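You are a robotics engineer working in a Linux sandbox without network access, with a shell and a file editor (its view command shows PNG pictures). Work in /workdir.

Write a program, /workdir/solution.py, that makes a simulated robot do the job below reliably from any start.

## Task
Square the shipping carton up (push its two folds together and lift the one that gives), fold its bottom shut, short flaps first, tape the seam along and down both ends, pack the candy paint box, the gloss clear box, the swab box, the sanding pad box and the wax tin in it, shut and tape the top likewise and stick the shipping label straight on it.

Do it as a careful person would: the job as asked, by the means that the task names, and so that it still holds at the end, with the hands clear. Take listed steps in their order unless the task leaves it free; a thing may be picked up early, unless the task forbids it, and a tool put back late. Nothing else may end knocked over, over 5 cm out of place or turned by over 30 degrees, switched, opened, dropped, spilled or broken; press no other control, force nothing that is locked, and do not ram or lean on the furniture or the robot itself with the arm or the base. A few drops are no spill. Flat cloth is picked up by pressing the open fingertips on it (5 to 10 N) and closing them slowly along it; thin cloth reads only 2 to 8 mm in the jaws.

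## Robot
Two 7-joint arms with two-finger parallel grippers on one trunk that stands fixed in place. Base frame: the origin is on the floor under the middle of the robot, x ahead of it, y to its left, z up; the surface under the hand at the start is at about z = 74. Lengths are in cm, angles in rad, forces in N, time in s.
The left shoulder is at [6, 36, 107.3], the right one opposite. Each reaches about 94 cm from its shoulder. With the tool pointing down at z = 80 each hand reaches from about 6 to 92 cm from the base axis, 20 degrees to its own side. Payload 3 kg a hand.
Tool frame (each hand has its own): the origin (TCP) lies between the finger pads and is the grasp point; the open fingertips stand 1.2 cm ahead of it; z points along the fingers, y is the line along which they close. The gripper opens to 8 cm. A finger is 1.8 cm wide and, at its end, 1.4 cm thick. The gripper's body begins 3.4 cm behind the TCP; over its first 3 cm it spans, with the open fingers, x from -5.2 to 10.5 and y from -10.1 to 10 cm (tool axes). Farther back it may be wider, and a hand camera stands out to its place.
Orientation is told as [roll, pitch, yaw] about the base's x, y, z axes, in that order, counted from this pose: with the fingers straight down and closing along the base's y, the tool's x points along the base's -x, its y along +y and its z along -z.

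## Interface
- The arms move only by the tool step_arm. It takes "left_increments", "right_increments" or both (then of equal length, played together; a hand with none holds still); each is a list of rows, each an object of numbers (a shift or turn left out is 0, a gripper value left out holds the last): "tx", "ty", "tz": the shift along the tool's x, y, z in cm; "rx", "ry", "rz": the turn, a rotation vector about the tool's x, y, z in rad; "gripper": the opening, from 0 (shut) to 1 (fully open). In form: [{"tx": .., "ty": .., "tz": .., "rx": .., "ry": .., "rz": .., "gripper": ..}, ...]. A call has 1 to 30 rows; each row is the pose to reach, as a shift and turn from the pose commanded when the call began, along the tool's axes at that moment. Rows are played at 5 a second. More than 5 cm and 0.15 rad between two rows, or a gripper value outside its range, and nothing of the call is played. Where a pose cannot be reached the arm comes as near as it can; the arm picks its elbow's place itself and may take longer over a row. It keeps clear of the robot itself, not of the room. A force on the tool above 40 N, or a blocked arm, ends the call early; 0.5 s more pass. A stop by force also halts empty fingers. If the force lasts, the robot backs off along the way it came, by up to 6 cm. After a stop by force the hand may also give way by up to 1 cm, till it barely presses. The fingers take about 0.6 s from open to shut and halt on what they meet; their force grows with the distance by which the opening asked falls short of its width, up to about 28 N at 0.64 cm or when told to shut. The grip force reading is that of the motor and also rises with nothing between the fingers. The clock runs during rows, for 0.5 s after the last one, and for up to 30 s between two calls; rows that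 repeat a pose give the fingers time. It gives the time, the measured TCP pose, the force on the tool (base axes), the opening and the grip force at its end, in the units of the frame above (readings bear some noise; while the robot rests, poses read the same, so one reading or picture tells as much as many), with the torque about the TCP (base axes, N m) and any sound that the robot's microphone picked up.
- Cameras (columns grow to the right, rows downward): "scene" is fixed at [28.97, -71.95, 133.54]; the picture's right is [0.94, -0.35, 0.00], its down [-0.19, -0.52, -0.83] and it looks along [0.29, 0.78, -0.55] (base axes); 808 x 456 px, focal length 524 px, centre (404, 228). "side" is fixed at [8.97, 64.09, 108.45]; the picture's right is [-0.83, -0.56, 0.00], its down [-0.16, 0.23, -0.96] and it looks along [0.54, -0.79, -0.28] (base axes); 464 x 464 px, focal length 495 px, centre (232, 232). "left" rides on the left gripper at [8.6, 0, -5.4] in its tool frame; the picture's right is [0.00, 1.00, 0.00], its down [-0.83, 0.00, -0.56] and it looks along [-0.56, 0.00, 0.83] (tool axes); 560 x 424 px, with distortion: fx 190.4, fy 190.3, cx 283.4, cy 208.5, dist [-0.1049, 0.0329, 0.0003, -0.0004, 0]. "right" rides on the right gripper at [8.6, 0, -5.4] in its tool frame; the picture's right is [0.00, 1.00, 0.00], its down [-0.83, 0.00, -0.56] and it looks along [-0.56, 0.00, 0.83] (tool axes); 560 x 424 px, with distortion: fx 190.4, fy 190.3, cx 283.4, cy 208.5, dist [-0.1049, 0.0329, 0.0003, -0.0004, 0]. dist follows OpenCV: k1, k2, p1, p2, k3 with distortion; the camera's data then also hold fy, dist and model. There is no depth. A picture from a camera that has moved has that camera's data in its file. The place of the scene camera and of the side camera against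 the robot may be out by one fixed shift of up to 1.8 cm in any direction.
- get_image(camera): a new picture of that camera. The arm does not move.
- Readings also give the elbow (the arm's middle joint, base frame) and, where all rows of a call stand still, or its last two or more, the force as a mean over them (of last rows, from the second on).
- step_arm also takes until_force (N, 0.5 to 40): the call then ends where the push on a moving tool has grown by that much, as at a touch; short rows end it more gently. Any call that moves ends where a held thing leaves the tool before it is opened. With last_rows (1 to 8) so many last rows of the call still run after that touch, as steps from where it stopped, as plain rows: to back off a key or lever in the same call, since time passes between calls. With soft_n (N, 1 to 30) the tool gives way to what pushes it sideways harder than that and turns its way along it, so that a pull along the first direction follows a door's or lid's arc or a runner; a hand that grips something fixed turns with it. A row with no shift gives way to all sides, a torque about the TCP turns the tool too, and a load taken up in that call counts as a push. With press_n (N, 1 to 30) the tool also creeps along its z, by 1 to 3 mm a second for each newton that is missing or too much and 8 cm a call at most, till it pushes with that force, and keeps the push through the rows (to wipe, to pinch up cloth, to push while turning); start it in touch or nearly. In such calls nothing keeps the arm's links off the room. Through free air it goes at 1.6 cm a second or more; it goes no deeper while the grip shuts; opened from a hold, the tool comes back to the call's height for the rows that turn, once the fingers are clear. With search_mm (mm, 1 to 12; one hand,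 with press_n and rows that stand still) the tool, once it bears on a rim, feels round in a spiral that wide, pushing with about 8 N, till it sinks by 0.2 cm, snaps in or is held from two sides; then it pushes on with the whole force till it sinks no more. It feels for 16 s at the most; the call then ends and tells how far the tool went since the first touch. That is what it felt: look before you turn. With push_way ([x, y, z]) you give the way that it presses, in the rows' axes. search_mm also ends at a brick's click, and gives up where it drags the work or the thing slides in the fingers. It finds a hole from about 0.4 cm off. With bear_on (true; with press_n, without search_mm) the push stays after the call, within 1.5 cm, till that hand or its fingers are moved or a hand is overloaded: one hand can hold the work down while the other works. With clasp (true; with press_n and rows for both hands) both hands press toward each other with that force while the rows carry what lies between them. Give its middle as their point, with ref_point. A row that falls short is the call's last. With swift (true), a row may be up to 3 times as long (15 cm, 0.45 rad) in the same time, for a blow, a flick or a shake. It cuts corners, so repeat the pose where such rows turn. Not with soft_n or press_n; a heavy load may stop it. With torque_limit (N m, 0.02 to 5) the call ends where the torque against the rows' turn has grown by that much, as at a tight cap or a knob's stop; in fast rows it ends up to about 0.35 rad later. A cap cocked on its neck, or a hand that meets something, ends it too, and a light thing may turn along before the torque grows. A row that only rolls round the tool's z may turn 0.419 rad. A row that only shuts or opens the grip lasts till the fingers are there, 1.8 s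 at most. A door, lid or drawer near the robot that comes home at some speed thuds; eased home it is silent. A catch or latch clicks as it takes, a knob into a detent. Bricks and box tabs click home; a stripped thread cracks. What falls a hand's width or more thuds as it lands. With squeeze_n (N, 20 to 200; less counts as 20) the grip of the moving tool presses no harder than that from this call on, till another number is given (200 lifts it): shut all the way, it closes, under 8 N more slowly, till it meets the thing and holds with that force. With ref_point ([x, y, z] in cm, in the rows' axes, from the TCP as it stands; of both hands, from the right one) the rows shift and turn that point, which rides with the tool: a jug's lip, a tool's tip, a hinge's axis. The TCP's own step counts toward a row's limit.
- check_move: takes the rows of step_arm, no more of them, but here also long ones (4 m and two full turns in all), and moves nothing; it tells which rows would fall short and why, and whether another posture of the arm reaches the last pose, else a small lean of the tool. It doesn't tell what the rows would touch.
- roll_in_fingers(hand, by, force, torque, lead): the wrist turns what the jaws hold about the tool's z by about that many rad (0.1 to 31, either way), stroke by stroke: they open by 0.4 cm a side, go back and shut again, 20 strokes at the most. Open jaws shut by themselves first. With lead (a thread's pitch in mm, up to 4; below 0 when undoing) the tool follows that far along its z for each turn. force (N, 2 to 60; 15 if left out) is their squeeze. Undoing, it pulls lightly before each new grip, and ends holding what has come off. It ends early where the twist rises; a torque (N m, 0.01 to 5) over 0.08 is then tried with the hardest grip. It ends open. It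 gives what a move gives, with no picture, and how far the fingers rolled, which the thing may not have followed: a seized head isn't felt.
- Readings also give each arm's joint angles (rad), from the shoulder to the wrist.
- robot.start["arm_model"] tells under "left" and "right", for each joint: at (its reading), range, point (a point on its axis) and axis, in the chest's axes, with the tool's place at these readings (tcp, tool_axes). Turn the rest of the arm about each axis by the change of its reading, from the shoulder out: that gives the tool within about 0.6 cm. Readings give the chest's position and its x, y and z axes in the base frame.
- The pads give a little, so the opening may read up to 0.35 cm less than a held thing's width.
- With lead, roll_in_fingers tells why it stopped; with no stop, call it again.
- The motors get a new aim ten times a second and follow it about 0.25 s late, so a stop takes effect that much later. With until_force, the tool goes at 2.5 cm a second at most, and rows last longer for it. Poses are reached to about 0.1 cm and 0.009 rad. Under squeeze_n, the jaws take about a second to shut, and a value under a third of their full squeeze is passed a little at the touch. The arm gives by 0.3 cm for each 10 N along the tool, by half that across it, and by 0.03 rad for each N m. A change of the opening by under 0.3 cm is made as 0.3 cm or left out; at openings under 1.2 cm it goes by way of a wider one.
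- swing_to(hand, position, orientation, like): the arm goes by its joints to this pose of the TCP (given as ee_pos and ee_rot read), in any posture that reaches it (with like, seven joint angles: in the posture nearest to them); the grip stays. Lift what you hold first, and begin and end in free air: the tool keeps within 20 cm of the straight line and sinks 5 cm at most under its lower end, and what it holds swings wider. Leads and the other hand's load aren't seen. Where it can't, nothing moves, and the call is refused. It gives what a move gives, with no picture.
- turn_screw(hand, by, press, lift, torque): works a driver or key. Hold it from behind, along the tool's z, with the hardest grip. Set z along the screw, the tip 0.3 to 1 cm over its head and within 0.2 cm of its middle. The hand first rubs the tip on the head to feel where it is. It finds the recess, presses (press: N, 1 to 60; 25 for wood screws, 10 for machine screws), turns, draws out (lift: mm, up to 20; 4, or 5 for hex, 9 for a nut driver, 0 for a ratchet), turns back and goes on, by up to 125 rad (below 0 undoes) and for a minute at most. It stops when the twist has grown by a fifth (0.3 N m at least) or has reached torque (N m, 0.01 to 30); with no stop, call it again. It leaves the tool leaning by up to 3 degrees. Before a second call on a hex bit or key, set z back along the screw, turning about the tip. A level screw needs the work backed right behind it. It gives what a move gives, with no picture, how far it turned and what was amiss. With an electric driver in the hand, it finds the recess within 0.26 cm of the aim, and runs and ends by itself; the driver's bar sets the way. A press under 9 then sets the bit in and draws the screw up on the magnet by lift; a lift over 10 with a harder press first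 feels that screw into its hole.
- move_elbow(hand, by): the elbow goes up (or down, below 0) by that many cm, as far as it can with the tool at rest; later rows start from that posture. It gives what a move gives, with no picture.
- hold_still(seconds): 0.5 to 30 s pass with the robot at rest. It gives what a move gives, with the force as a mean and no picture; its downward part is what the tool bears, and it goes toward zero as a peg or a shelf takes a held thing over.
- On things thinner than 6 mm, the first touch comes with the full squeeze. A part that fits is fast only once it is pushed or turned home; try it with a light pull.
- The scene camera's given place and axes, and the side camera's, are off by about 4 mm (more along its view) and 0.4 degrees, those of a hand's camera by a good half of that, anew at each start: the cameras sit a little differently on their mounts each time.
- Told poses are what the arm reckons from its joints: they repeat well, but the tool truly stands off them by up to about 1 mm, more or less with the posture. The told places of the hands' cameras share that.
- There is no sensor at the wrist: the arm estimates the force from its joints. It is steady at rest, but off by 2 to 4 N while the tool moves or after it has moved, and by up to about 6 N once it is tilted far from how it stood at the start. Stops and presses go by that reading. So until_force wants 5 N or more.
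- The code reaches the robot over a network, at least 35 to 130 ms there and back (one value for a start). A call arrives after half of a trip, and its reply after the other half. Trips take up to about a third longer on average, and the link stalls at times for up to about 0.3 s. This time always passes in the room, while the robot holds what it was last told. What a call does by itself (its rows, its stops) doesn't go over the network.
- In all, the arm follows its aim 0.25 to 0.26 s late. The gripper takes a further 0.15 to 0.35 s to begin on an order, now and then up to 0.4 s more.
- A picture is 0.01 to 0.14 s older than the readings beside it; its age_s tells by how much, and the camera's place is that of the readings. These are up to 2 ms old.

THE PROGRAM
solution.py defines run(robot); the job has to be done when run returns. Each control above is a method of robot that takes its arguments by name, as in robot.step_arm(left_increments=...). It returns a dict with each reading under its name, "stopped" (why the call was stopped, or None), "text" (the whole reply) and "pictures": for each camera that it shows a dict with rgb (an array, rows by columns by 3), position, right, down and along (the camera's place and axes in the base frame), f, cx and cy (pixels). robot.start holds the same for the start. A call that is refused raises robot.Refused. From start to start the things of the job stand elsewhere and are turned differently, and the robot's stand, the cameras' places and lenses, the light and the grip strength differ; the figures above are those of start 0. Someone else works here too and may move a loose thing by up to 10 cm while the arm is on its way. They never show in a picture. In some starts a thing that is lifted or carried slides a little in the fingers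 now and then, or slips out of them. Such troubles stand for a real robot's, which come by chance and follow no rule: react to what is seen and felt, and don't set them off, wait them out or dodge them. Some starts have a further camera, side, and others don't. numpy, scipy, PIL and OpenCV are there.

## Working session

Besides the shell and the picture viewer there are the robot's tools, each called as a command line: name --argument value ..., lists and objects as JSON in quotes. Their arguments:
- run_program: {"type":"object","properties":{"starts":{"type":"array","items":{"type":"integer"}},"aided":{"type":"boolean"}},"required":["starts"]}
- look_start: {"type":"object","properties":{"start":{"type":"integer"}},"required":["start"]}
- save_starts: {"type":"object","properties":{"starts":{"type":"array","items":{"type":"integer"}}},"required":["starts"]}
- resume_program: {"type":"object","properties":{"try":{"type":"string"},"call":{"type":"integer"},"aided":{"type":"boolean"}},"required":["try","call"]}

Start 0 reads:
time_s: 0.0
left_ee_pos: [59.23, 29.48, 99.13]
left_ee_rot: [0.0, 0.0, 0.002]
left_wrist_force: [0.0, 0.0, 0.0]
left_ft_torque: [0.0, 0.0, 0.0]
left_gripper_width: 8.01
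left_gripper_force: 0.0
left_joint angles: [0.094, 0.061, 0.028, 2.211, -0.002, 0.869, 0.124]
left_elbow: [16.11, 34.8, 138.31]
right_ee_pos: [57.4, -18.7, 108.25]
right_ee_rot: [0.0, 0.0, 0.0]
right_wrist_force: [0.0, 0.0, 0.0]
right_ft_torque: [0.0, 0.0, 0.0]
right_gripper_width: 8.01
right_gripper_force: 0.1
right_joint angles: [0.199, -0.024, 0.126, 2.068, 0.003, 1.098, 0.323]
right_elbow: [13.12, -33.49, 139.12]
chest position: [-0.0, -0.0, 107.31]
chest axes: [[1.0, 0.0004, 0.0], [-0.0004, 1.0, 0.0], [0.0, 0.0, 1.0]]
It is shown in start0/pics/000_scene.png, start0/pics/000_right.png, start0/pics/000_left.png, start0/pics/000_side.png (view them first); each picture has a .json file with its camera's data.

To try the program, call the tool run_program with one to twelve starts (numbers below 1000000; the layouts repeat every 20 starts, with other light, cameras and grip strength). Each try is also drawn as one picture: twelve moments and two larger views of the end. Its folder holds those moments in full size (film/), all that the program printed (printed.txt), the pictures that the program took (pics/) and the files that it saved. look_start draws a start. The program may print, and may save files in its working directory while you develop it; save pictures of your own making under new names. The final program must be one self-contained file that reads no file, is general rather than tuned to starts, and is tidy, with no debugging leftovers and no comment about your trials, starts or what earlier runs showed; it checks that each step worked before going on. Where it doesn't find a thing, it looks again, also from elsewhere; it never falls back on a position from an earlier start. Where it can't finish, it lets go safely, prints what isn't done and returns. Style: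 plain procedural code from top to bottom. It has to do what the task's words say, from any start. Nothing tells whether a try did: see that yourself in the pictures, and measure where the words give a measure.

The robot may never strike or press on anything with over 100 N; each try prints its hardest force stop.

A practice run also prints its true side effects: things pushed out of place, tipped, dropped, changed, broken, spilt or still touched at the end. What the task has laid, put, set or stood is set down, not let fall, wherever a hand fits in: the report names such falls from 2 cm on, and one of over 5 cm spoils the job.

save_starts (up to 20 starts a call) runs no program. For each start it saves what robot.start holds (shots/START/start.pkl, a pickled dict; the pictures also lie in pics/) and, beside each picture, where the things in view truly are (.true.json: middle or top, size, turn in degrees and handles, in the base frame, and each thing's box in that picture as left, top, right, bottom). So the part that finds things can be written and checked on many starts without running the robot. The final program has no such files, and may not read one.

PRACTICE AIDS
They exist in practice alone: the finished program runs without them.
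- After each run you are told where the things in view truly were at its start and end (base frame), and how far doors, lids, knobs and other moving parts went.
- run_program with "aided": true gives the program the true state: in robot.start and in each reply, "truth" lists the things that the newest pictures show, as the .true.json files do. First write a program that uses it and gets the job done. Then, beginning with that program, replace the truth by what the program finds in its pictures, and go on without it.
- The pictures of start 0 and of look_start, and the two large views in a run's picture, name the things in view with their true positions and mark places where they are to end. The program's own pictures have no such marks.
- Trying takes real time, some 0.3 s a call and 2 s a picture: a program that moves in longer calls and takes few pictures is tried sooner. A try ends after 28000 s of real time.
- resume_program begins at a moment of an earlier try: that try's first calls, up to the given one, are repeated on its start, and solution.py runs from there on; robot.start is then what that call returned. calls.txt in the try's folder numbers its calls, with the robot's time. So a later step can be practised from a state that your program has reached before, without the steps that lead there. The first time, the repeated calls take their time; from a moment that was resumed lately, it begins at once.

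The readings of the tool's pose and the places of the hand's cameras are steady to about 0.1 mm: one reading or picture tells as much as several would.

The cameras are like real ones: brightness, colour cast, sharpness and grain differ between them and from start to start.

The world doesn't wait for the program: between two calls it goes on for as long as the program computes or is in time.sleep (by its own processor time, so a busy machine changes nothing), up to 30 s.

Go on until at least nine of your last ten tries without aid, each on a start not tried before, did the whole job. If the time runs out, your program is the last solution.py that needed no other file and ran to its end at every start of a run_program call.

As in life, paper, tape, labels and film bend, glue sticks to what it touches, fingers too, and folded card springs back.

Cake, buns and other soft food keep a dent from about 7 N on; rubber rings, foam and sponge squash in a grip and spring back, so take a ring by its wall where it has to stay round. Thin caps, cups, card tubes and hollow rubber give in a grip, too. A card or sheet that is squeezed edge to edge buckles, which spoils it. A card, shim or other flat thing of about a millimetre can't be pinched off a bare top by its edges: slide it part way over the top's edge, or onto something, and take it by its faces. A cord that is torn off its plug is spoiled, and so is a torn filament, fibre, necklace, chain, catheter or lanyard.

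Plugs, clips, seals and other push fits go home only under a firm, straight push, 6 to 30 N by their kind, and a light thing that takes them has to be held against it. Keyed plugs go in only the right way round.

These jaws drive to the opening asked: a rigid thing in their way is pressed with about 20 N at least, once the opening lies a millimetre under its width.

```bash
cd /workdir; ls -laR . | head -100; nproc; free -g; python3 -V; pip list 2>/dev/null
```

```text
.:
total 16
drwxr-xr-x  4 agent agent 4096 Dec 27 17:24 .
drwxr-xr-x 22 root  root  4096 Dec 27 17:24 ..
drwxr-xr-x  2 agent agent 4096 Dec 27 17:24 pics
drwxr-xr-x  3 agent agent 4096 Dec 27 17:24 start0

./pics:
total 8
drwxr-xr-x 2 agent agent 4096 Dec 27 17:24 .
drwxr-xr-x 4 agent agent 4096 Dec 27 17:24 ..

./start0:
total 12
drwxr-xr-x 3 agent agent 4096 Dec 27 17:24 .
drwxr-xr-x 4 agent agent 4096 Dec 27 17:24 ..
drwxr-xr-x 2 agent agent 4096 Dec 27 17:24 pics

./start0/pics:
total 1544
drwxr-xr-x 2 agent agent   4096 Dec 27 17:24 .
drwxr-xr-x 3 agent agent   4096 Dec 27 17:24 ..
-rw-r--r-- 1 agent agent    271 Jan  1  1970 000_left.json
-rw-r--r-- 1 agent agent 308167 Jan  1  1970 000_left.png
-rw-r--r-- 1 agent agent    272 Jan  1  1970 000_right.json
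-rw-r--r-- 1 agent agent 363266 Jan  1  1970 000_right.png
-rw-r--r-- 1 agent agent    197 Jan  1  1970 000_scene.json
-rw-r--r-- 1 agent agent 517081 Jan  1  1970 000_scene.png
-rw-r--r-- 1 agent agent    195 Jan  1  1970 000_side.json
-rw-r--r-- 1 agent agent 357134 Jan  1  1970 000_side.png
2
               total        used        free      shared  buff/cache   available
Mem:               3           0           3           0           0           3
Swap:              0           0           0
Python 3.13.15
```

View /workdir/start0/pics/000_scene.png

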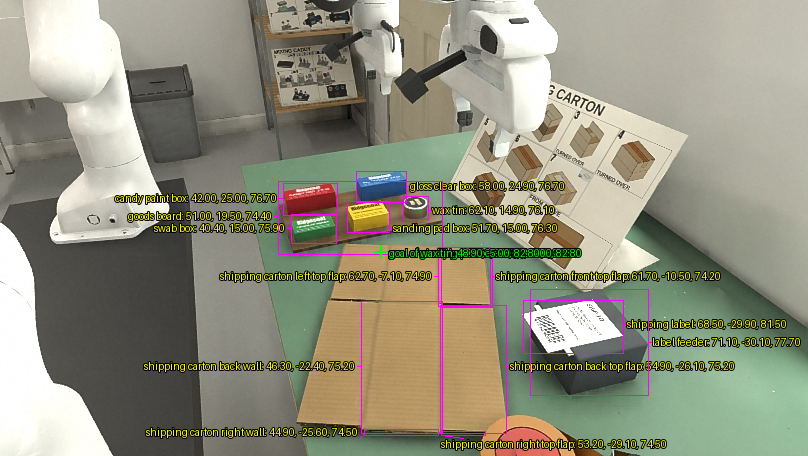

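View /workdir/start0/pics/000_right.png

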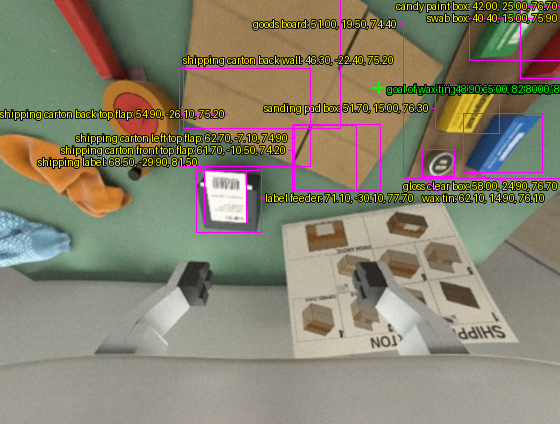

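View /workdir/start0/pics/000_left.png

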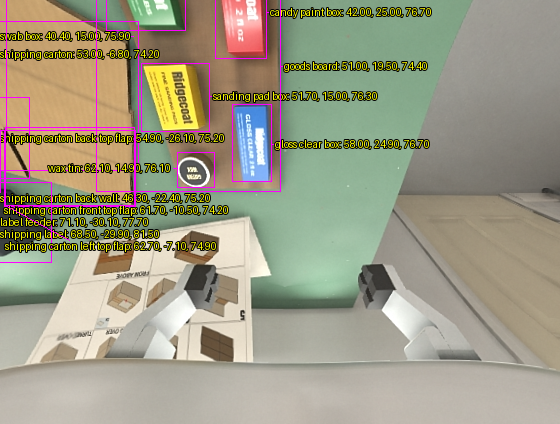

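View /workdir/start0/pics/000_side.png

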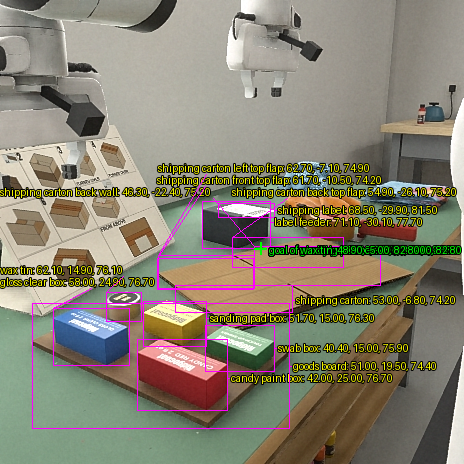

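save_starts --starts '[0,1,2,3,4,5,6,7,8,9,10,11,12,13,14,15,16,17,18,19]'

```text
shots/0: start.pkl, pics/000_scene.true.json, pics/000_right.true.json, pics/000_left.true.json, pics/000_side.true.json
shots/1: start.pkl, pics/000_scene.true.json, pics/000_right.true.json, pics/000_left.true.json, pics/000_side.true.json
shots/2: start.pkl, pics/000_scene.true.json, pics/000_right.true.json, pics/000_left.true.json, pics/000_side.true.json
shots/3: start.pkl, pics/000_scene.true.json, pics/000_right.true.json, pics/000_left.true.json, pics/000_side.true.json
shots/4: start.pkl, pics/000_scene.true.json, pics/000_right.true.json, pics/000_left.true.json, pics/000_side.true.json
shots/5: start.pkl, pics/000_scene.true.json, pics/000_right.true.json, pics/000_left.true.json, pics/000_side.true.json
shots/6: start.pkl, pics/000_scene.true.json, pics/000_right.true.json, pics/000_left.true.json, pics/000_side.true.json
shots/7: start.pkl, pics/000_scene.true.json, pics/000_right.true.json, pics/000_left.true.json, pics/000_side.true.json
shots/8: start.pkl, pics/000_scene.true.json, pics/000_right.true.json, pics/000_left.true.json, pics/000_side.true.json
shots/9: start.pkl, pics/000_scene.true.json, pics/000_right.true.json, pics/000_left.true.json, pics/000_side.true.json
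shots/10: start.pkl, pics/000_scene.true.json, pics/000_right.true.json, pics/000_left.true.json, pics/000_side.true.json
shots/11: start.pkl, pics/000_scene.true.json, pics/000_right.true.json, pics/000_left.true.json, pics/000_side.true.json
shots/12: start.pkl, pics/000_scene.true.json, pics/000_right.true.json, pics/000_left.true.json, pics/000_side.true.json
shots/13: start.pkl, pics/000_scene.true.json, pics/000_right.true.json, pics/000_left.true.json, pics/000_side.true.json
shots/14: start.pkl, pics/000_scene.true.json, pics/000_right.true.json, pics/000_left.true.json, pics/000_side.true.json
shots/15: start.pkl, pics/000_scene.true.json, pics/000_right.true.json, pics/000_left.true.json, pics/000_side.true.json
shots/16: start.pkl, pics/000_scene.true.json, pics/000_right.true.json, pics/000_left.true.json, pics/000_side.true.json
shots/17: start.pkl, pics/000_scene.true.json, pics/000_right.true.json, pics/000_left.true.json, pics/000_side.true.json
shots/18: start.pkl, pics/000_scene.true.json, pics/000_right.true.json, pics/000_left.true.json, pics/000_side.true.json
shots/19: start.pkl, pics/000_scene.true.json, pics/000_right.true.json, pics/000_left.true.json, pics/000_side.true.json
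```

```bash
cd /workdir; cat start0/pics/*.json; python3 -c "
import numpy, scipy, PIL, cv2
print(numpy.__version__, scipy.__version__, PIL.__version__, cv2.__version__)
"; python3 -c "import matplotlib; print(matplotlib.__version__)"; python3 -c "import mujoco"; which gcc g++
```

```text
{"position": [50.58, 29.51, 104.58], "right": [-0.0011, 1.0, 0.0017], "down": [0.8271, -0.0001, 0.562], "along": [0.562, 0.0021, -0.8271], "f": 190.4, "cx": 283.4, "cy": 208.5, "fy": 190.3, "dist": [-0.1049, 0.0329, 0.0003, -0.0004, 0], "model": "radial", "age_s": 0.032}{"position": [48.7, -18.73, 113.54], "right": [-0.001, 1.0, 0.0015], "down": [0.8268, -0.0001, 0.5625], "along": [0.5625, 0.0018, -0.8268], "f": 190.4, "cx": 283.4, "cy": 208.5, "fy": 190.3, "dist": [-0.1049, 0.0329, 0.0003, -0.0004, 0], "model": "radial", "age_s": 0.048}{"position": [28.97, -71.95, 133.54], "right": [0.9363, -0.3511, 0.0], "down": [-0.1945, -0.5186, -0.8326], "along": [0.2923, 0.7796, -0.5539], "f": 524.0, "cx": 404.0, "cy": 228.0, "age_s": 0.048}{"position": [8.97, 64.09, 108.45], "right": [-0.8274, -0.5616, 0.0], "down": [-0.157, 0.2314, -0.9601], "along": [0.5392, -0.7944, -0.2796], "f": 495.0, "cx": 232.0, "cy": 232.0, "age_s": 0.059}2.3.5 1.16.1 12.3.0 4.12.0Traceback (most recent call last):
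  File "<string>", line 1, in <module>
    import matplotlib; print(matplotlib.__version__)
    ^^^^^^^^^^^^^^^^^
ModuleNotFoundError: No module named 'matplotlib'
which: no gcc in (/usr/local/sbin:/usr/local/bin:/usr/sbin:/usr/bin:/sbin:/bin)
which: no g++ in (/usr/local/sbin:/usr/local/bin:/usr/sbin:/usr/bin:/sbin:/bin)
```

```bash
cd /workdir; ls shots/0 shots/0/pics; cat shots/0/pics/000_scene.true.json; echo; cat shots/0/pics/000_right.true.json; echo; python3 -c "
import pickle
d=pickle.load(open('shots/0/start.pkl','rb'))
for k,v in d.items():
    if k=='pictures':
        for c,p in v.items(): print(c,{a:(b if a!='rgb' else b.shape) for a,b in p.items()})
    else: print(k,':',v)
"
```

```text
shots/0:
pics
start.pkl

shots/0/pics:
000_left.json
000_left.png
000_left.true.json
000_right.json
000_right.png
000_right.true.json
000_scene.json
000_scene.png
000_scene.true.json
000_side.json
000_side.png
000_side.true.json
{"time_s": 0.0, "things": [{"name": "shipping carton", "centre": [53.0, -6.8, 74.2], "size": [24.0, 10.1, 0.4], "yaw": -113.0, "tilt": 0, "foot_top_z": [74.0, 74.3]}, {"name": "candy paint box", "centre": [42.0, 25.0, 76.7], "size": [10.4, 4.0, 3.8], "yaw": 0.0, "tilt": 0, "foot_top_z": [74.8, 78.6], "box": [283, 183, 337, 215]}, {"name": "shipping carton inside", "top": [48.9, -5.0, 82.8], "size": [22.8, 15.8], "yaw": -113.0}, {"name": "gloss clear box", "centre": [58.0, 24.9, 76.7], "size": [10.4, 4.0, 3.8], "yaw": 0.0, "tilt": 0, "foot_top_z": [74.8, 78.6], "box": [356, 171, 406, 202]}, {"name": "swab box", "centre": [40.4, 15.0, 75.9], "size": [8.0, 4.5, 2.2], "yaw": 0.0, "tilt": 0, "foot_top_z": [74.8, 77.0], "box": [291, 214, 336, 243]}, {"name": "sanding pad box", "centre": [51.7, 15.0, 76.3], "size": [7.4, 5.2, 3.0], "yaw": 0.0, "tilt": 0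, "foot_top_z": [74.8, 77.8], "box": [347, 201, 389, 232]}, {"name": "wax tin", "centre": [62.1, 14.9, 76.1], "size": [5.2, 5.2, 2.6], "yaw": -90.0, "tilt": 0, "foot_top_z": [74.8, 77.4], "box": [403, 196, 428, 219]}, {"name": "shipping label", "centre": [68.5, -29.9, 81.5], "size": [7.6, 11.4, 0.0], "yaw": -95.0, "tilt": 0, "foot_top_z": [81.4, 81.6], "box": [523, 300, 623, 353]}, {"name": "goods board", "centre": [51.0, 19.5, 74.4], "size": [18.0, 31.0, 0.8], "yaw": -90.0, "tilt": 0, "foot_top_z": [74.0, 74.8], "box": [278, 181, 442, 254]}, {"name": "shipping carton back top flap", "centre": [54.9, -26.1, 75.2], "handles": [[58.1, -27.5, 75.2]], "moves": "turns", "axis": [0.4, 0.92, 0.0], "pivot": [51.0, -24.4, 75.2], "now": 0.0, "shut_open": [90.0, 0.0], "box": [440, 305, 506, 433]}, {"name": "shipping carton back wall", "centre": [46.3, -22.4, 75.2], "moves": "turns", "axis": [-0.92, 0.4, 0.0], "pivot": [41.6, -33.4, 75.0], "now": 178.0, "shut_open": [90.0, 0.0], "box": [361, 301, 442, 433]}, {"name": "shipping carton front top flap", "centre": [61.7, -10.5, 74.2], "handles": [[64.8, -11.9, 74.2]], "moves": "turns", "axis": [-0.4, -0.92, 0.0], "pivot": [57.7, -8.8, 74.2], "now": 0.0, "shut_open": [90.0, 0.0], "box": [441, 250, 492, 307]}, {"name": "label feeder", "centre": [71.1, -30.1, 77.7], "size": [12.0, 11.8, 7.5], "yaw": -95.0, "tilt": 0, "foot_top_z": [74.0, 81.5], "box": [530, 289, 648, 395]}, {"name": "shipping carton right top flap", "centre": [53.2, -29.1, 74.5], "handles": [[56.4, -30.5, 74.5]], "moves": "turns", "axis": [-0.4, -0.92, 0.03], "pivot": [49.2, -27.4, 74.5], "now": -0.0, "shut_open": [90.0, 0.0], "box": [441, 431, 485, 435]}, {"name": "shipping carton left top flap", "centre": [62.7, -7.1, 74.9], "handles": [[65.9, -8.5, 74.9]], "moves": "turns",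 "axis": [0.4, 0.92, -0.03], "pivot": [58.7, -5.4, 74.9], "now": 0.0, "shut_open": [90.0, 0.0], "box": [438, 247, 490, 306]}, {"name": "shipping carton right wall", "centre": [44.9, -25.6, 74.5], "moves": "turns", "axis": [-0.92, 0.4, 0.0], "pivot": [48.3, -17.8, 74.3], "now": 2.0, "shut_open": [90.0, 0.0], "box": [364, 429, 438, 435]}]}
{"time_s": 0.0, "things": [{"name": "shipping carton", "centre": [53.0, -6.8, 74.2], "size": [24.0, 10.1, 0.4], "yaw": -113.0, "tilt": 0, "foot_top_z": [74.0, 74.3]}, {"name": "candy paint box", "centre": [42.0, 25.0, 76.7], "size": [10.4, 4.0, 3.8], "yaw": 0.0, "tilt": 0, "foot_top_z": [74.8, 78.6], "box": [520, -132, 765, 78]}, {"name": "shipping carton inside", "top": [48.9, -5.0, 82.8], "size": [22.8, 15.8], "yaw": -113.0}, {"name": "gloss clear box", "centre": [58.0, 24.9, 76.7], "size": [10.4, 4.0, 3.8], "yaw": 0.0, "tilt": 0, "foot_top_z": [74.8, 78.6], "box": [463, 113, 542, 172]}, {"name": "swab box", "centre": [40.4, 15.0, 75.9], "size": [8.0, 4.5, 2.2], "yaw": 0.0, "tilt": 0, "foot_top_z": [74.8, 77.0], "box": [469, -68, 607, 60]}, {"name": "sanding pad box", "centre": [51.7, 15.0, 76.3], "size": [7.4, 5.2, 3.0], "yaw": 0.0, "tilt": 0, "foot_top_z": [74.8, 77.8], "box": [435, 85, 499, 133]}, {"name": "wax tin", "centre": [62.1, 14.9, 76.1], "size": [5.2, 5.2, 2.6], "yaw": -90.0, "tilt": 0, "foot_top_z": [74.8, 77.4], "box": [422, 149, 454, 176]}, {"name": "shipping label", "centre": [68.5, -29.9, 81.5], "size": [7.6, 11.4, 0.0], "yaw": -95.0, "tilt": 0, "foot_top_z": [81.4, 81.6], "box": [204, 170, 246, 223]}, {"name": "goods board", "centre": [51.0, 19.5, 74.4], "size": [18.0, 31.0, 0.8], "yaw": -90.0, "tilt": 0, "foot_top_z": [74.0, 74.8], "box": [403, -133, 763, 178]}, {"name": "shipping carton back top flap", "centre": [54.9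, -26.1, 75.2], "handles": [[58.1, -27.5, 75.2]], "moves": "turns", "axis": [0.4, 0.92, 0.0], "pivot": [51.0, -24.4, 75.2], "now": 0.0, "shut_open": [90.0, 0.0], "box": [179, 68, 310, 166]}, {"name": "shipping carton back wall", "centre": [46.3, -22.4, 75.2], "moves": "turns", "axis": [-0.92, 0.4, 0.0], "pivot": [41.6, -33.4, 75.0], "now": 178.0, "shut_open": [90.0, 0.0], "box": [183, -12, 340, 128]}, {"name": "shipping carton front top flap", "centre": [61.7, -10.5, 74.2], "handles": [[64.8, -11.9, 74.2]], "moves": "turns", "axis": [-0.4, -0.92, 0.0], "pivot": [57.7, -8.8, 74.2], "now": 0.0, "shut_open": [90.0, 0.0], "box": [292, 125, 356, 190]}, {"name": "label feeder", "centre": [71.1, -30.1, 77.7], "size": [12.0, 11.8, 7.5], "yaw": -95.0, "tilt": 0, "foot_top_z": [74.0, 81.5], "box": [196, 170, 261, 232]}, {"name": "shipping carton right top flap", "centre": [53.2, -29.1, 74.5], "handles": [[56.4, -30.5, 74.5]], "moves": "turns", "axis": [-0.4, -0.92, 0.03], "pivot": [49.2, -27.4, 74.5], "now": -0.0, "shut_open": [90.0, 0.0]}, {"name": "shipping carton left top flap", "centre": [62.7, -7.1, 74.9], "handles": [[65.9, -8.5, 74.9]], "moves": "turns", "axis": [0.4, 0.92, -0.03], "pivot": [58.7, -5.4, 74.9], "now": 0.0, "shut_open": [90.0, 0.0], "box": [294, 124, 380, 190]}, {"name": "shipping carton right wall", "centre": [44.9, -25.6, 74.5], "moves": "turns", "axis": [-0.92, 0.4, 0.0], "pivot": [48.3, -17.8, 74.3], "now": 2.0, "shut_open": [90.0, 0.0]}]}
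stopped : None
text : time_s: 0.0
left_ee_pos: [59.23, 29.48, 99.13]
left_ee_rot: [0.0, 0.0, 0.002]
left_wrist_force: [0.0, 0.0, 0.0]
left_ft_torque: [0.0, 0.0, 0.0]
left_gripper_width: 8.01
left_gripper_force: 0.0
left_joint angles: [0.094, 0.061, 0.028, 2.211, -0.002, 0.869, 0.124]
left_elbow: [16.11, 34.8, 138.31]
right_ee_pos: [57.4, -18.7, 108.25]
right_ee_rot: [0.0, 0.0, 0.0]
right_wrist_force: [0.0, 0.0, 0.0]
right_ft_torque: [0.0, 0.0, 0.0]
right_gripper_width: 8.01
right_gripper_force: 0.1
right_joint angles: [0.199, -0.024, 0.126, 2.068, 0.003, 1.098, 0.323]
right_elbow: [13.12, -33.49, 139.12]
chest position: [-0.0, -0.0, 107.31]
chest axes: [[1.0, 0.0004, 0.0], [-0.0004, 1.0, 0.0], [0.0, 0.0, 1.0]]
time_s : 0.0
left_ee_pos : [59.23, 29.48, 99.13]
left_ee_rot : [0.0, 0.0, 0.002]
left_wrist_force : [0.0, 0.0, 0.0]
left_ft_torque : [0.0, 0.0, 0.0]
left_gripper_width : 8.01
left_gripper_force : 0.0
left_joint angles : [0.094, 0.061, 0.028, 2.211, -0.002, 0.869, 0.124]
left_elbow : [16.11, 34.8, 138.31]
right_ee_pos : [57.4, -18.7, 108.25]
right_ee_rot : [0.0, 0.0, 0.0]
right_wrist_force : [0.0, 0.0, 0.0]
right_ft_torque : [0.0, 0.0, 0.0]
right_gripper_width : 8.01
right_gripper_force : 0.1
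right_joint angles : [0.199, -0.024, 0.126, 2.068, 0.003, 1.098, 0.323]
right_elbow : [13.12, -33.49, 139.12]
chest position : [-0.0, -0.0, 107.31]
chest axes : [[1.0, 0.0004, 0.0], [-0.0004, 1.0, 0.0], [0.0, 0.0, 1.0]]
scene {'position': array([ 28.97, -71.95, 133.54]), 'right': array([ 0.9363, -0.3511,  0.    ]), 'down': array([-0.1945, -0.5186, -0.8326]), 'along': array([ 0.2923,  0.7796, -0.5539]), 'f': 524.0, 'cx': 404.0, 'cy': 228.0, 'age_s': 0.048, 'rgb': (456, 808, 3)}
right {'position': array([ 48.7 , -18.73, 113.54]), 'right': array([-0.001 ,  1.    ,  0.0015]), 'down': array([ 8.268e-01, -1.000e-04,  5.625e-01]), 'along': array([ 0.5625,  0.0018, -0.8268]), 'f': 190.4, 'cx': 283.4, 'cy': 208.5, 'fy': 190.3, 'dist': array([-0.1049,  0.0329,  0.0003, -0.0004,  0.    ]), 'model': 'radial', 'age_s': 0.048, 'rgb': (424, 560, 3)}
left {'position': array([ 50.58,  29.51, 104.58]), 'right': array([-0.0011,  1.    ,  0.0017]), 'down': array([ 8.271e-01, -1.000e-04,  5.620e-01]), 'along': array([ 0.562 ,  0.0021, -0.8271]), 'f': 190.4, 'cx': 283.4, 'cy': 208.5, 'fy': 190.3, 'dist': array([-0.1049,  0.0329,  0.0003, -0.0004,  0.    ]), 'model': 'radial', 'age_s': 0.032, 'rgb': (424, 560, 3)}
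side {'position': array([  8.97,  64.09, 108.45]), 'right': array([-0.8274, -0.5616,  0.    ]), 'down': array([-0.157 ,  0.2314, -0.9601]), 'along': array([ 0.5392, -0.7944, -0.2796]), 'f': 495.0, 'cx': 232.0, 'cy': 232.0, 'age_s': 0.059, 'rgb': (464, 464, 3)}
arm_model : {'left': {'at': [0.0946, 0.06178, 0.02758, 2.21116, -0.00244, 0.869, 0.12462], 'range': [[-2.86234, 2.86234], [-1.72788, 1.72788], [-2.86234, 2.86234], [0.10472, 3.03687], [-2.86234, 2.86234], [-0.57596, 3.12414], [-3.64774, 2.07694]], 'point': [[6.0, 36.0, 0.0], [6.0, 36.0, 0.0], [7.94, 35.82, 31.54], [16.12, 34.81, 31.03], [50.5, 30.55, 12.53], [50.5, 30.55, 12.53], [59.23, 29.47, 1.83]], 'axis': [[0.0, 0.0, -1.0], [0.0945, 0.9955, 0.0], [-0.0615, 0.0058, -0.9981], [0.122, 0.9925, -0.0017], [-0.7576, 0.0942, 0.6458], [0.1236, 0.9923, 0.0002], [0.0003, -0.0002, 1.0]], 'slides': [False, False, False, False, False, False, False], 'tcp': [59.23, 29.47, -8.17], 'tool_axes': [[-1.0, -0.0007, 0.0003], [-0.0007, 1.0, 0.0002], [-0.0003, 0.0002, -1.0]]}, 'right': {'at': [0.19827, -0.02443, 0.12549, 2.06769, 0.00349, 1.09799, 0.32201], 'range': [[-2.86234, 2.86234], [-1.72788, 1.72788], [-2.86234, 2.86234], [0.10472, 3.03687], [-2.86234, 2.86234], [-0.57596, 3.12414], [-3.64774, 2.07694]], 'point': [[6.0, -36.0, 0.0], [6.0, -36.0, 0.0], [5.24, -36.15, 31.59], [13.06, -33.53, 31.79], [49.05, -21.49, 21.66], [49.05, -21.49, 21.66], [57.4, -18.7, 10.96]], 'axis': [[0.0, 0.0, 1.0], [-0.197, 0.9804, 0.0], [-0.024, -0.0048, 0.9997], [-0.3181, 0.9481, -0.0031], [0.8446, 0.2819, -0.4552], [-0.3166, 0.9486, 0.0], [0.0001, 0.0, -1.0]], 'slides': [False, False, False, False, False, False, False], 'tcp': [57.4, -18.7, 0.96], 'tool_axes': [[-1.0, -0.0001, -0.0001], [-0.0001, 1.0, 0.0], [0.0001, 0.0, -1.0]]}}
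```

```bash
cd /workdir; mkdir -p tmp; cat > mont.py <<'E'
import sys, numpy as np
from PIL import Image, ImageDraw
def mont(files, cols, out, scale=1.0, labels=None):
    ims=[Image.open(f).convert('RGB') if isinstance(f,str) else Image.fromarray(f) for f in files]
    ims=[i.resize((int(i.width*scale),int(i.height*scale)),Image.LANCZOS) for i in ims]
    w=max(i.width for i in ims); h=max(i.height for i in ims)
    rows=(len(ims)+cols-1)//cols
    M=Image.new('RGB',(w*cols,h*rows))
    for k,i in enumerate(ims):
        M.paste(i,((k%cols)*w,(k//cols)*h))
        l=labels[k] if labels else (files[k][-28:] if isinstance(files[k],str) else str(k))
        ImageDraw.Draw(M).text(((k%cols)*w+3,(k//cols)*h+3),str(l),fill=(255,0,0))
    M.save(out)
if __name__=='__main__':
    mont(sys.argv[4:],int(sys.argv[2]),sys.argv[1],float(sys.argv[3]))
E
python3 mont.py tmp/m1.png 3 0.8 shots/{0,1,2,3,4,5,6,7,8}/pics/000_scene.png
python3 - <<'E'
import json,glob
for s in range(20):
    T={}
    for f in glob.glob(f'shots/{s}/pics/*.true.json'):
        for t in json.load(open(f))['things']: T[t['name']]=t
    print('---',s, len(glob.glob(f'shots/{s}/pics/*.png')))
    for n,t in T.items():
        if 'flap' in n or 'wall' in n: continue
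        print('  ',n,t.get('centre',t.get('top')),t.get('size'),t.get('yaw'))
E
```

```text
--- 0 4
   shipping carton [53.0, -6.8, 74.2] [24.0, 10.1, 0.4] -113.0
   candy paint box [42.0, 25.0, 76.7] [10.4, 4.0, 3.8] 0.0
   shipping carton inside [48.9, -5.0, 82.8] [22.8, 15.8] -113.0
   gloss clear box [58.0, 24.9, 76.7] [10.4, 4.0, 3.8] 0.0
   swab box [40.4, 15.0, 75.9] [8.0, 4.5, 2.2] 0.0
   sanding pad box [51.7, 15.0, 76.3] [7.4, 5.2, 3.0] 0.0
   wax tin [62.1, 14.9, 76.1] [5.2, 5.2, 2.6] -90.0
   shipping label [68.5, -29.9, 81.5] [7.6, 11.4, 0.0] -95.0
   goods board [51.0, 19.5, 74.4] [18.0, 31.0, 0.8] -90.0
   label feeder [71.1, -30.1, 77.7] [12.0, 11.8, 7.5] -95.0
--- 1 4
   shipping carton [43.8, -8.6, 74.2] [24.0, 10.1, 0.4] -90.0
   candy paint box [42.9, 25.0, 76.7] [10.4, 4.0, 3.8] -1.0
   shipping carton inside [39.4, -8.6, 82.8] [22.8, 15.8] -90.0
   gloss clear box [58.9, 24.6, 76.7] [10.4, 4.0, 3.8] -1.0
   swab box [41.1, 15.0, 75.9] [8.0, 4.5, 2.2] -1.0
   sanding pad box [52.4, 14.7, 76.3] [7.4, 5.2, 3.0] -1.0
   wax tin [62.8, 14.5, 76.1] [5.2, 5.2, 2.6] -91.0
   shipping label [71.4, -27.0, 81.5] [7.6, 11.4, 0.0] -104.0
   goods board [51.7, 19.2, 74.4] [18.0, 31.0, 0.8] -91.0
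   label feeder [74.0, -27.7, 77.7] [12.0, 11.8, 7.5] -104.0
   red tape gun [50.5, -44.4, 76.9] [30.7, 12.5, 5.8] -1.0
--- 2 4
   shipping carton [45.4, -9.1, 74.2] [24.0, 10.1, 0.4] -97.0
   candy paint box [43.2, 26.9, 76.7] [10.4, 4.0, 3.8] -11.0
   shipping carton inside [41.0, -8.6, 82.8] [22.8, 15.8] -97.0
   gloss clear box [58.9, 23.8, 76.7] [10.4, 4.0, 3.8] -11.0
   swab box [39.8, 17.4, 75.9] [8.0, 4.5, 2.2] -11.0
   sanding pad box [50.9, 15.2, 76.3] [7.4, 5.2, 3.0] -11.0
   wax tin [61.1, 13.1, 76.1] [5.2, 5.2, 2.6] -101.0
   shipping label [69.0, -29.8, 81.5] [7.6, 11.4, 0.0] -84.0
   goods board [51.0, 19.7, 74.4] [18.0, 31.0, 0.8] -101.0
--- 3 4
   shipping carton [46.2, -11.1, 74.2] [24.0, 10.1, 0.4] -90.0
   candy paint box [38.7, 23.3, 76.7] [10.4, 4.0, 3.8] 7.0
   shipping carton inside [41.8, -11.1, 82.8] [22.8, 15.8] -90.0
   gloss clear box [54.6, 25.3, 76.7] [10.4, 4.0, 3.8] 7.0
   swab box [38.5, 13.2, 75.9] [8.0, 4.5, 2.2] 7.0
   sanding pad box [49.7, 14.6, 76.3] [7.4, 5.2, 3.0] 7.0
   wax tin [60.0, 15.9, 76.1] [5.2, 5.2, 2.6] -83.0
   shipping label [67.9, -29.1, 81.5] [7.6, 11.4, 0.0] -97.0
   goods board [48.3, 19.0, 74.4] [18.0, 31.0, 0.8] -83.0
--- 4 4
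   shipping carton [45.7, -8.4, 74.2] [24.0, 10.1, 0.4] -78.0
   candy paint box [41.4, 27.1, 76.7] [10.4, 4.0, 3.8] -14.0
   shipping carton inside [41.3, -9.3, 82.8] [22.8, 15.8] -78.0
   gloss clear box [56.9, 23.3, 76.7] [10.4, 4.0, 3.8] -14.0
   swab box [37.6, 17.8, 75.9] [8.0, 4.5, 2.2] -14.0
   sanding pad box [48.5, 15.1, 76.3] [7.4, 5.2, 3.0] -14.0
   wax tin [58.6, 12.6, 76.1] [5.2, 5.2, 2.6] -104.0
   shipping label [69.7, -26.8, 81.5] [7.6, 11.4, 0.0] -96.0
   red tape gun [48.9, -44.9, 76.9] [30.7, 12.5, 5.8] 6.0
   label feeder [72.3, -27.1, 77.7] [12.0, 11.8, 7.5] -96.0
   goods board [48.8, 19.6, 74.4] [18.0, 31.0, 0.8] -104.0
--- 5 4
   shipping carton [47.5, -3.6, 74.2] [24.0, 10.1, 0.4] -87.0
   candy paint box [42.6, 25.0, 76.7] [10.4, 4.0, 3.8] 0.0
   shipping carton inside [43.0, -3.9, 82.8] [22.8, 15.8] -87.0
   gloss clear box [58.6, 25.1, 76.7] [10.4, 4.0, 3.8] 0.0
   swab box [41.2, 15.0, 75.9] [8.0, 4.5, 2.2] 0.0
   sanding pad box [52.5, 15.1, 76.3] [7.4, 5.2, 3.0] 0.0
   wax tin [62.9, 15.2, 76.1] [5.2, 5.2, 2.6] -90.0
   shipping label [69.6, -28.5, 81.5] [7.6, 11.4, 0.0] -98.0
   goods board [51.7, 19.6, 74.4] [18.0, 31.0, 0.8] -90.0
   label feeder [72.2, -28.9, 77.7] [12.0, 11.8, 7.5] -98.0
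--- 6 4
   shipping carton [46.6, -7.7, 74.2] [24.0, 10.1, 0.4] -93.0
   candy paint box [41.4, 23.6, 76.7] [10.4, 4.0, 3.8] 3.0
   shipping carton inside [42.2, -7.5, 82.8] [22.8, 15.8] -93.0
   gloss clear box [57.4, 24.4, 76.7] [10.4, 4.0, 3.8] 3.0
   swab box [40.4, 13.6, 75.9] [8.0, 4.5, 2.2] 3.0
   sanding pad box [51.7, 14.1, 76.3] [7.4, 5.2, 3.0] 3.0
   wax tin [62.1, 14.6, 76.1] [5.2, 5.2, 2.6] -87.0
   shipping label [68.8, -28.1, 81.5] [7.6, 11.4, 0.0] -102.0
   goods board [50.7, 18.5, 74.4] [18.0, 31.0, 0.8] -87.0
   label feeder [71.3, -28.6, 77.7] [12.0, 11.8, 7.5] -102.0
   carton leaflet [84.7, 4.0, 87.3] [42.0, 19.3, 26.5] -78.0
--- 7 4
   shipping carton [47.8, -11.1, 74.2] [24.0, 10.1, 0.4] -78.0
   candy paint box [38.3, 24.1, 76.7] [10.4, 4.0, 3.8] 3.0
   shipping carton inside [43.4, -12.0, 82.8] [22.8, 15.8] -78.0
   gloss clear box [54.3, 25.0, 76.7] [10.4, 4.0, 3.8] 3.0
   swab box [37.4, 14.1, 75.9] [8.0, 4.5, 2.2] 3.0
   sanding pad box [48.7, 14.7, 76.3] [7.4, 5.2, 3.0] 3.0
   wax tin [59.0, 15.3, 76.1] [5.2, 5.2, 2.6] -87.0
   shipping label [68.6, -29.7, 81.5] [7.6, 11.4, 0.0] -75.0
   label feeder [71.1, -29.0, 77.7] [12.0, 11.8, 7.5] -75.0
   red tape gun [50.7, -47.5, 76.9] [30.7, 12.5, 5.8] -2.0
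   goods board [47.6, 19.1, 74.4] [18.0, 31.0, 0.8] -87.0
--- 8 4
   shipping carton [43.8, -7.2, 74.2] [24.0, 10.1, 0.4] -95.0
   candy paint box [42.5, 24.7, 76.7] [10.4, 4.0, 3.8] 1.0
   shipping carton inside [39.4, -6.8, 82.8] [22.8, 15.8] -95.0
   gloss clear box [58.5, 24.8, 76.7] [10.4, 4.0, 3.8] 1.0
   swab box [41.1, 14.6, 75.9] [8.0, 4.5, 2.2] 1.0
   sanding pad box [52.4, 14.8, 76.3] [7.4, 5.2, 3.0] 1.0
   wax tin [62.8, 14.9, 76.1] [5.2, 5.2, 2.6] -89.0
   shipping label [71.5, -27.8, 81.5] [7.6, 11.4, 0.0] -78.0
   red tape gun [50.0, -45.2, 76.9] [30.7, 12.5, 5.8] 11.0
   label feeder [74.0, -27.3, 77.7] [12.0, 11.8, 7.5] -78.0
--- 9 4
   shipping carton [44.2, -4.5, 74.2] [24.0, 10.1, 0.4] -88.0
   candy paint box [38.6, 24.5, 76.7] [10.4, 4.0, 3.8] 2.0
   shipping carton inside [39.7, -4.7, 82.8] [22.8, 15.8] -88.0
   gloss clear box [54.5, 25.1, 76.7] [10.4, 4.0, 3.8] 2.0
   swab box [37.4, 14.4, 75.9] [8.0, 4.5, 2.2] 2.0
   sanding pad box [48.7, 14.9, 76.3] [7.4, 5.2, 3.0] 2.0
   wax tin [59.1, 15.3, 76.1] [5.2, 5.2, 2.6] -88.0
   shipping label [69.8, -27.3, 81.5] [7.6, 11.4, 0.0] -103.0
   goods board [47.8, 19.3, 74.4] [18.0, 31.0, 0.8] -88.0
   label feeder [72.3, -27.9, 77.7] [12.0, 11.8, 7.5] -103.0
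   red tape gun [50.5, -44.7, 76.9] [30.7, 12.5, 5.8] 4.0
--- 10 4
   shipping carton [44.8, -7.5, 74.2] [24.0, 10.1, 0.4] -96.0
   candy paint box [41.8, 25.5, 76.7] [10.4, 4.0, 3.8] -7.0
   shipping carton inside [40.4, -7.1, 82.8] [22.8, 15.8] -96.0
   gloss clear box [57.7, 23.5, 76.7] [10.4, 4.0, 3.8] -7.0
   swab box [39.1, 15.7, 75.9] [8.0, 4.5, 2.2] -7.0
   sanding pad box [50.3, 14.3, 76.3] [7.4, 5.2, 3.0] -7.0
   wax tin [60.6, 13.1, 76.1] [5.2, 5.2, 2.6] -97.0
   shipping label [66.9, -27.2, 81.5] [7.6, 11.4, 0.0] -95.0
   label feeder [69.5, -27.5, 77.7] [12.0, 11.8, 7.5] -95.0
   goods board [50.1, 18.9, 74.4] [18.0, 31.0, 0.8] -97.0
   red tape gun [51.0, -46.0, 76.9] [30.7, 12.5, 5.8] -6.0
--- 11 4
   shipping carton [45.3, -7.9, 74.2] [24.0, 10.1, 0.4] -100.0
   candy paint box [39.6, 23.3, 76.7] [10.4, 4.0, 3.8] 8.0
   shipping carton inside [40.9, -7.1, 82.8] [22.8, 15.8] -100.0
   gloss clear box [55.4, 25.5, 76.7] [10.4, 4.0, 3.8] 8.0
   swab box [39.5, 13.1, 75.9] [8.0, 4.5, 2.2] 8.0
   sanding pad box [50.7, 14.7, 76.3] [7.4, 5.2, 3.0] 8.0
   wax tin [61.0, 16.2, 76.1] [5.2, 5.2, 2.6] -82.0
   shipping label [68.3, -27.9, 81.5] [7.6, 11.4, 0.0] -104.0
   goods board [49.3, 19.1, 74.4] [18.0, 31.0, 0.8] -82.0
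   label feeder [70.9, -28.5, 77.7] [12.0, 11.8, 7.5] -104.0
--- 12 4
   shipping carton [46.5, -9.3, 74.2] [24.0, 10.1, 0.4] -91.0
   candy paint box [39.0, 25.2, 76.7] [10.4, 4.0, 3.8] 2.0
   shipping carton inside [42.1, -9.2, 82.8] [22.8, 15.8] -91.0
   gloss clear box [55.0, 25.7, 76.7] [10.4, 4.0, 3.8] 2.0
   swab box [37.8, 15.2, 75.9] [8.0, 4.5, 2.2] 2.0
   sanding pad box [49.1, 15.5, 76.3] [7.4, 5.2, 3.0] 2.0
   wax tin [59.5, 15.8, 76.1] [5.2, 5.2, 2.6] -88.0
   shipping label [68.6, -28.7, 81.5] [7.6, 11.4, 0.0] -83.0
   goods board [48.2, 20.0, 74.4] [18.0, 31.0, 0.8] -88.0
   label feeder [71.2, -28.3, 77.7] [12.0, 11.8, 7.5] -83.0
   red tape gun [50.1, -45.5, 76.9] [30.7, 12.5, 5.8] 4.0
--- 13 4
   shipping carton [48.1, -6.5, 74.2] [24.0, 10.1, 0.4] -90.0
   candy paint box [40.6, 25.0, 76.7] [10.4, 4.0, 3.8] 0.0
   shipping carton inside [43.6, -6.5, 82.8] [22.8, 15.8] -90.0
   gloss clear box [56.6, 25.0, 76.7] [10.4, 4.0, 3.8] 0.0
   swab box [39.1, 15.0, 75.9] [8.0, 4.5, 2.2] 0.0
   sanding pad box [50.4, 15.0, 76.3] [7.4, 5.2, 3.0] 0.0
   wax tin [60.8, 15.0, 76.1] [5.2, 5.2, 2.6] -90.0
   shipping label [69.0, -28.0, 81.5] [7.6, 11.4, 0.0] -90.0
--- 14 4
   shipping carton [48.1, -6.5, 74.2] [24.0, 10.1, 0.4] -90.0
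   candy paint box [40.6, 25.0, 76.7] [10.4, 4.0, 3.8] 0.0
   shipping carton inside [43.6, -6.5, 82.8] [22.8, 15.8] -90.0
   gloss clear box [56.6, 25.0, 76.7] [10.4, 4.0, 3.8] 0.0
   swab box [39.1, 15.0, 75.9] [8.0, 4.5, 2.2] 0.0
   sanding pad box [50.4, 15.0, 76.3] [7.4, 5.2, 3.0] 0.0
   wax tin [60.8, 15.0, 76.1] [5.2, 5.2, 2.6] -90.0
   shipping label [69.0, -28.0, 81.5] [7.6, 11.4, 0.0] -90.0
   label feeder [71.6, -28.0, 77.7] [12.0, 11.8, 7.5] -90.0
   goods board [49.6, 19.5, 74.4] [18.0, 31.0, 0.8] -90.0
--- 15 4
   shipping carton [48.1, -6.5, 74.2] [24.0, 10.1, 0.4] -90.0
   candy paint box [40.6, 25.0, 76.7] [10.4, 4.0, 3.8] 0.0
   shipping carton inside [43.6, -6.5, 82.8] [22.8, 15.8] -90.0
   gloss clear box [56.6, 25.0, 76.7] [10.4, 4.0, 3.8] 0.0
   swab box [39.1, 15.0, 75.9] [8.0, 4.5, 2.2] 0.0
   sanding pad box [50.4, 15.0, 76.3] [7.4, 5.2, 3.0] 0.0
   wax tin [60.8, 15.0, 76.1] [5.2, 5.2, 2.6] -90.0
   shipping label [69.0, -28.0, 81.5] [7.6, 11.4, 0.0] -90.0
   label feeder [71.6, -28.0, 77.7] [12.0, 11.8, 7.5] -90.0
   red tape gun [50.6, -46.0, 76.9] [30.7, 12.5, 5.8] 5.0
--- 16 4
   shipping carton [48.1, -6.5, 74.2] [24.0, 10.1, 0.4] -90.0
   candy paint box [40.6, 25.0, 76.7] [10.4, 4.0, 3.8] 0.0
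   shipping carton inside [43.6, -6.5, 82.8] [22.8, 15.8] -90.0
   gloss clear box [56.6, 25.0, 76.7] [10.4, 4.0, 3.8] 0.0
   swab box [39.1, 15.0, 75.9] [8.0, 4.5, 2.2] 0.0
   sanding pad box [50.4, 15.0, 76.3] [7.4, 5.2, 3.0] 0.0
   wax tin [60.8, 15.0, 76.1] [5.2, 5.2, 2.6] -90.0
   shipping label [69.0, -28.0, 81.5] [7.6, 11.4, 0.0] -90.0
   goods board [49.6, 19.5, 74.4] [18.0, 31.0, 0.8] -90.0
--- 17 4
   shipping carton [48.1, -6.5, 74.2] [24.0, 10.1, 0.4] -90.0
   candy paint box [40.6, 25.0, 76.7] [10.4, 4.0, 3.8] 0.0
   shipping carton inside [43.6, -6.5, 82.8] [22.8, 15.8] -90.0
   gloss clear box [56.6, 25.0, 76.7] [10.4, 4.0, 3.8] 0.0
   swab box [39.1, 15.0, 75.9] [8.0, 4.5, 2.2] 0.0
   sanding pad box [50.4, 15.0, 76.3] [7.4, 5.2, 3.0] 0.0
   wax tin [60.8, 15.0, 76.1] [5.2, 5.2, 2.6] -90.0
   shipping label [69.0, -28.0, 81.5] [7.6, 11.4, 0.0] -90.0
   goods board [49.6, 19.5, 74.4] [18.0, 31.0, 0.8] -90.0
--- 18 4
   shipping carton [48.1, -6.5, 74.2] [24.0, 10.1, 0.4] -90.0
   candy paint box [40.6, 25.0, 76.7] [10.4, 4.0, 3.8] 0.0
   shipping carton inside [43.6, -6.5, 82.8] [22.8, 15.8] -90.0
   gloss clear box [56.6, 25.0, 76.7] [10.4, 4.0, 3.8] 0.0
   swab box [39.1, 15.0, 75.9] [8.0, 4.5, 2.2] 0.0
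   sanding pad box [50.4, 15.0, 76.3] [7.4, 5.2, 3.0] 0.0
   wax tin [60.8, 15.0, 76.1] [5.2, 5.2, 2.6] -90.0
   shipping label [69.0, -28.0, 81.5] [7.6, 11.4, 0.0] -90.0
   label feeder [71.6, -28.0, 77.7] [12.0, 11.8, 7.5] -90.0
   goods board [49.6, 19.5, 74.4] [18.0, 31.0, 0.8] -90.0
   red tape gun [50.6, -46.0, 76.9] [30.7, 12.5, 5.8] 5.0
--- 19 4
   shipping carton [48.1, -6.5, 74.2] [24.0, 10.1, 0.4] -90.0
   candy paint box [40.6, 25.0, 76.7] [10.4, 4.0, 3.8] 0.0
   shipping carton inside [43.6, -6.5, 82.8] [22.8, 15.8] -90.0
   gloss clear box [56.6, 25.0, 76.7] [10.4, 4.0, 3.8] 0.0
   swab box [39.1, 15.0, 75.9] [8.0, 4.5, 2.2] 0.0
   sanding pad box [50.4, 15.0, 76.3] [7.4, 5.2, 3.0] 0.0
   wax tin [60.8, 15.0, 76.1] [5.2, 5.2, 2.6] -90.0
   shipping label [69.0, -28.0, 81.5] [7.6, 11.4, 0.0] -90.0
   goods board [49.6, 19.5, 74.4] [18.0, 31.0, 0.8] -90.0
   label feeder [71.6, -28.0, 77.7] [12.0, 11.8, 7.5] -90.0
   red tape gun [50.6, -46.0, 76.9] [30.7, 12.5, 5.8] 5.0
```

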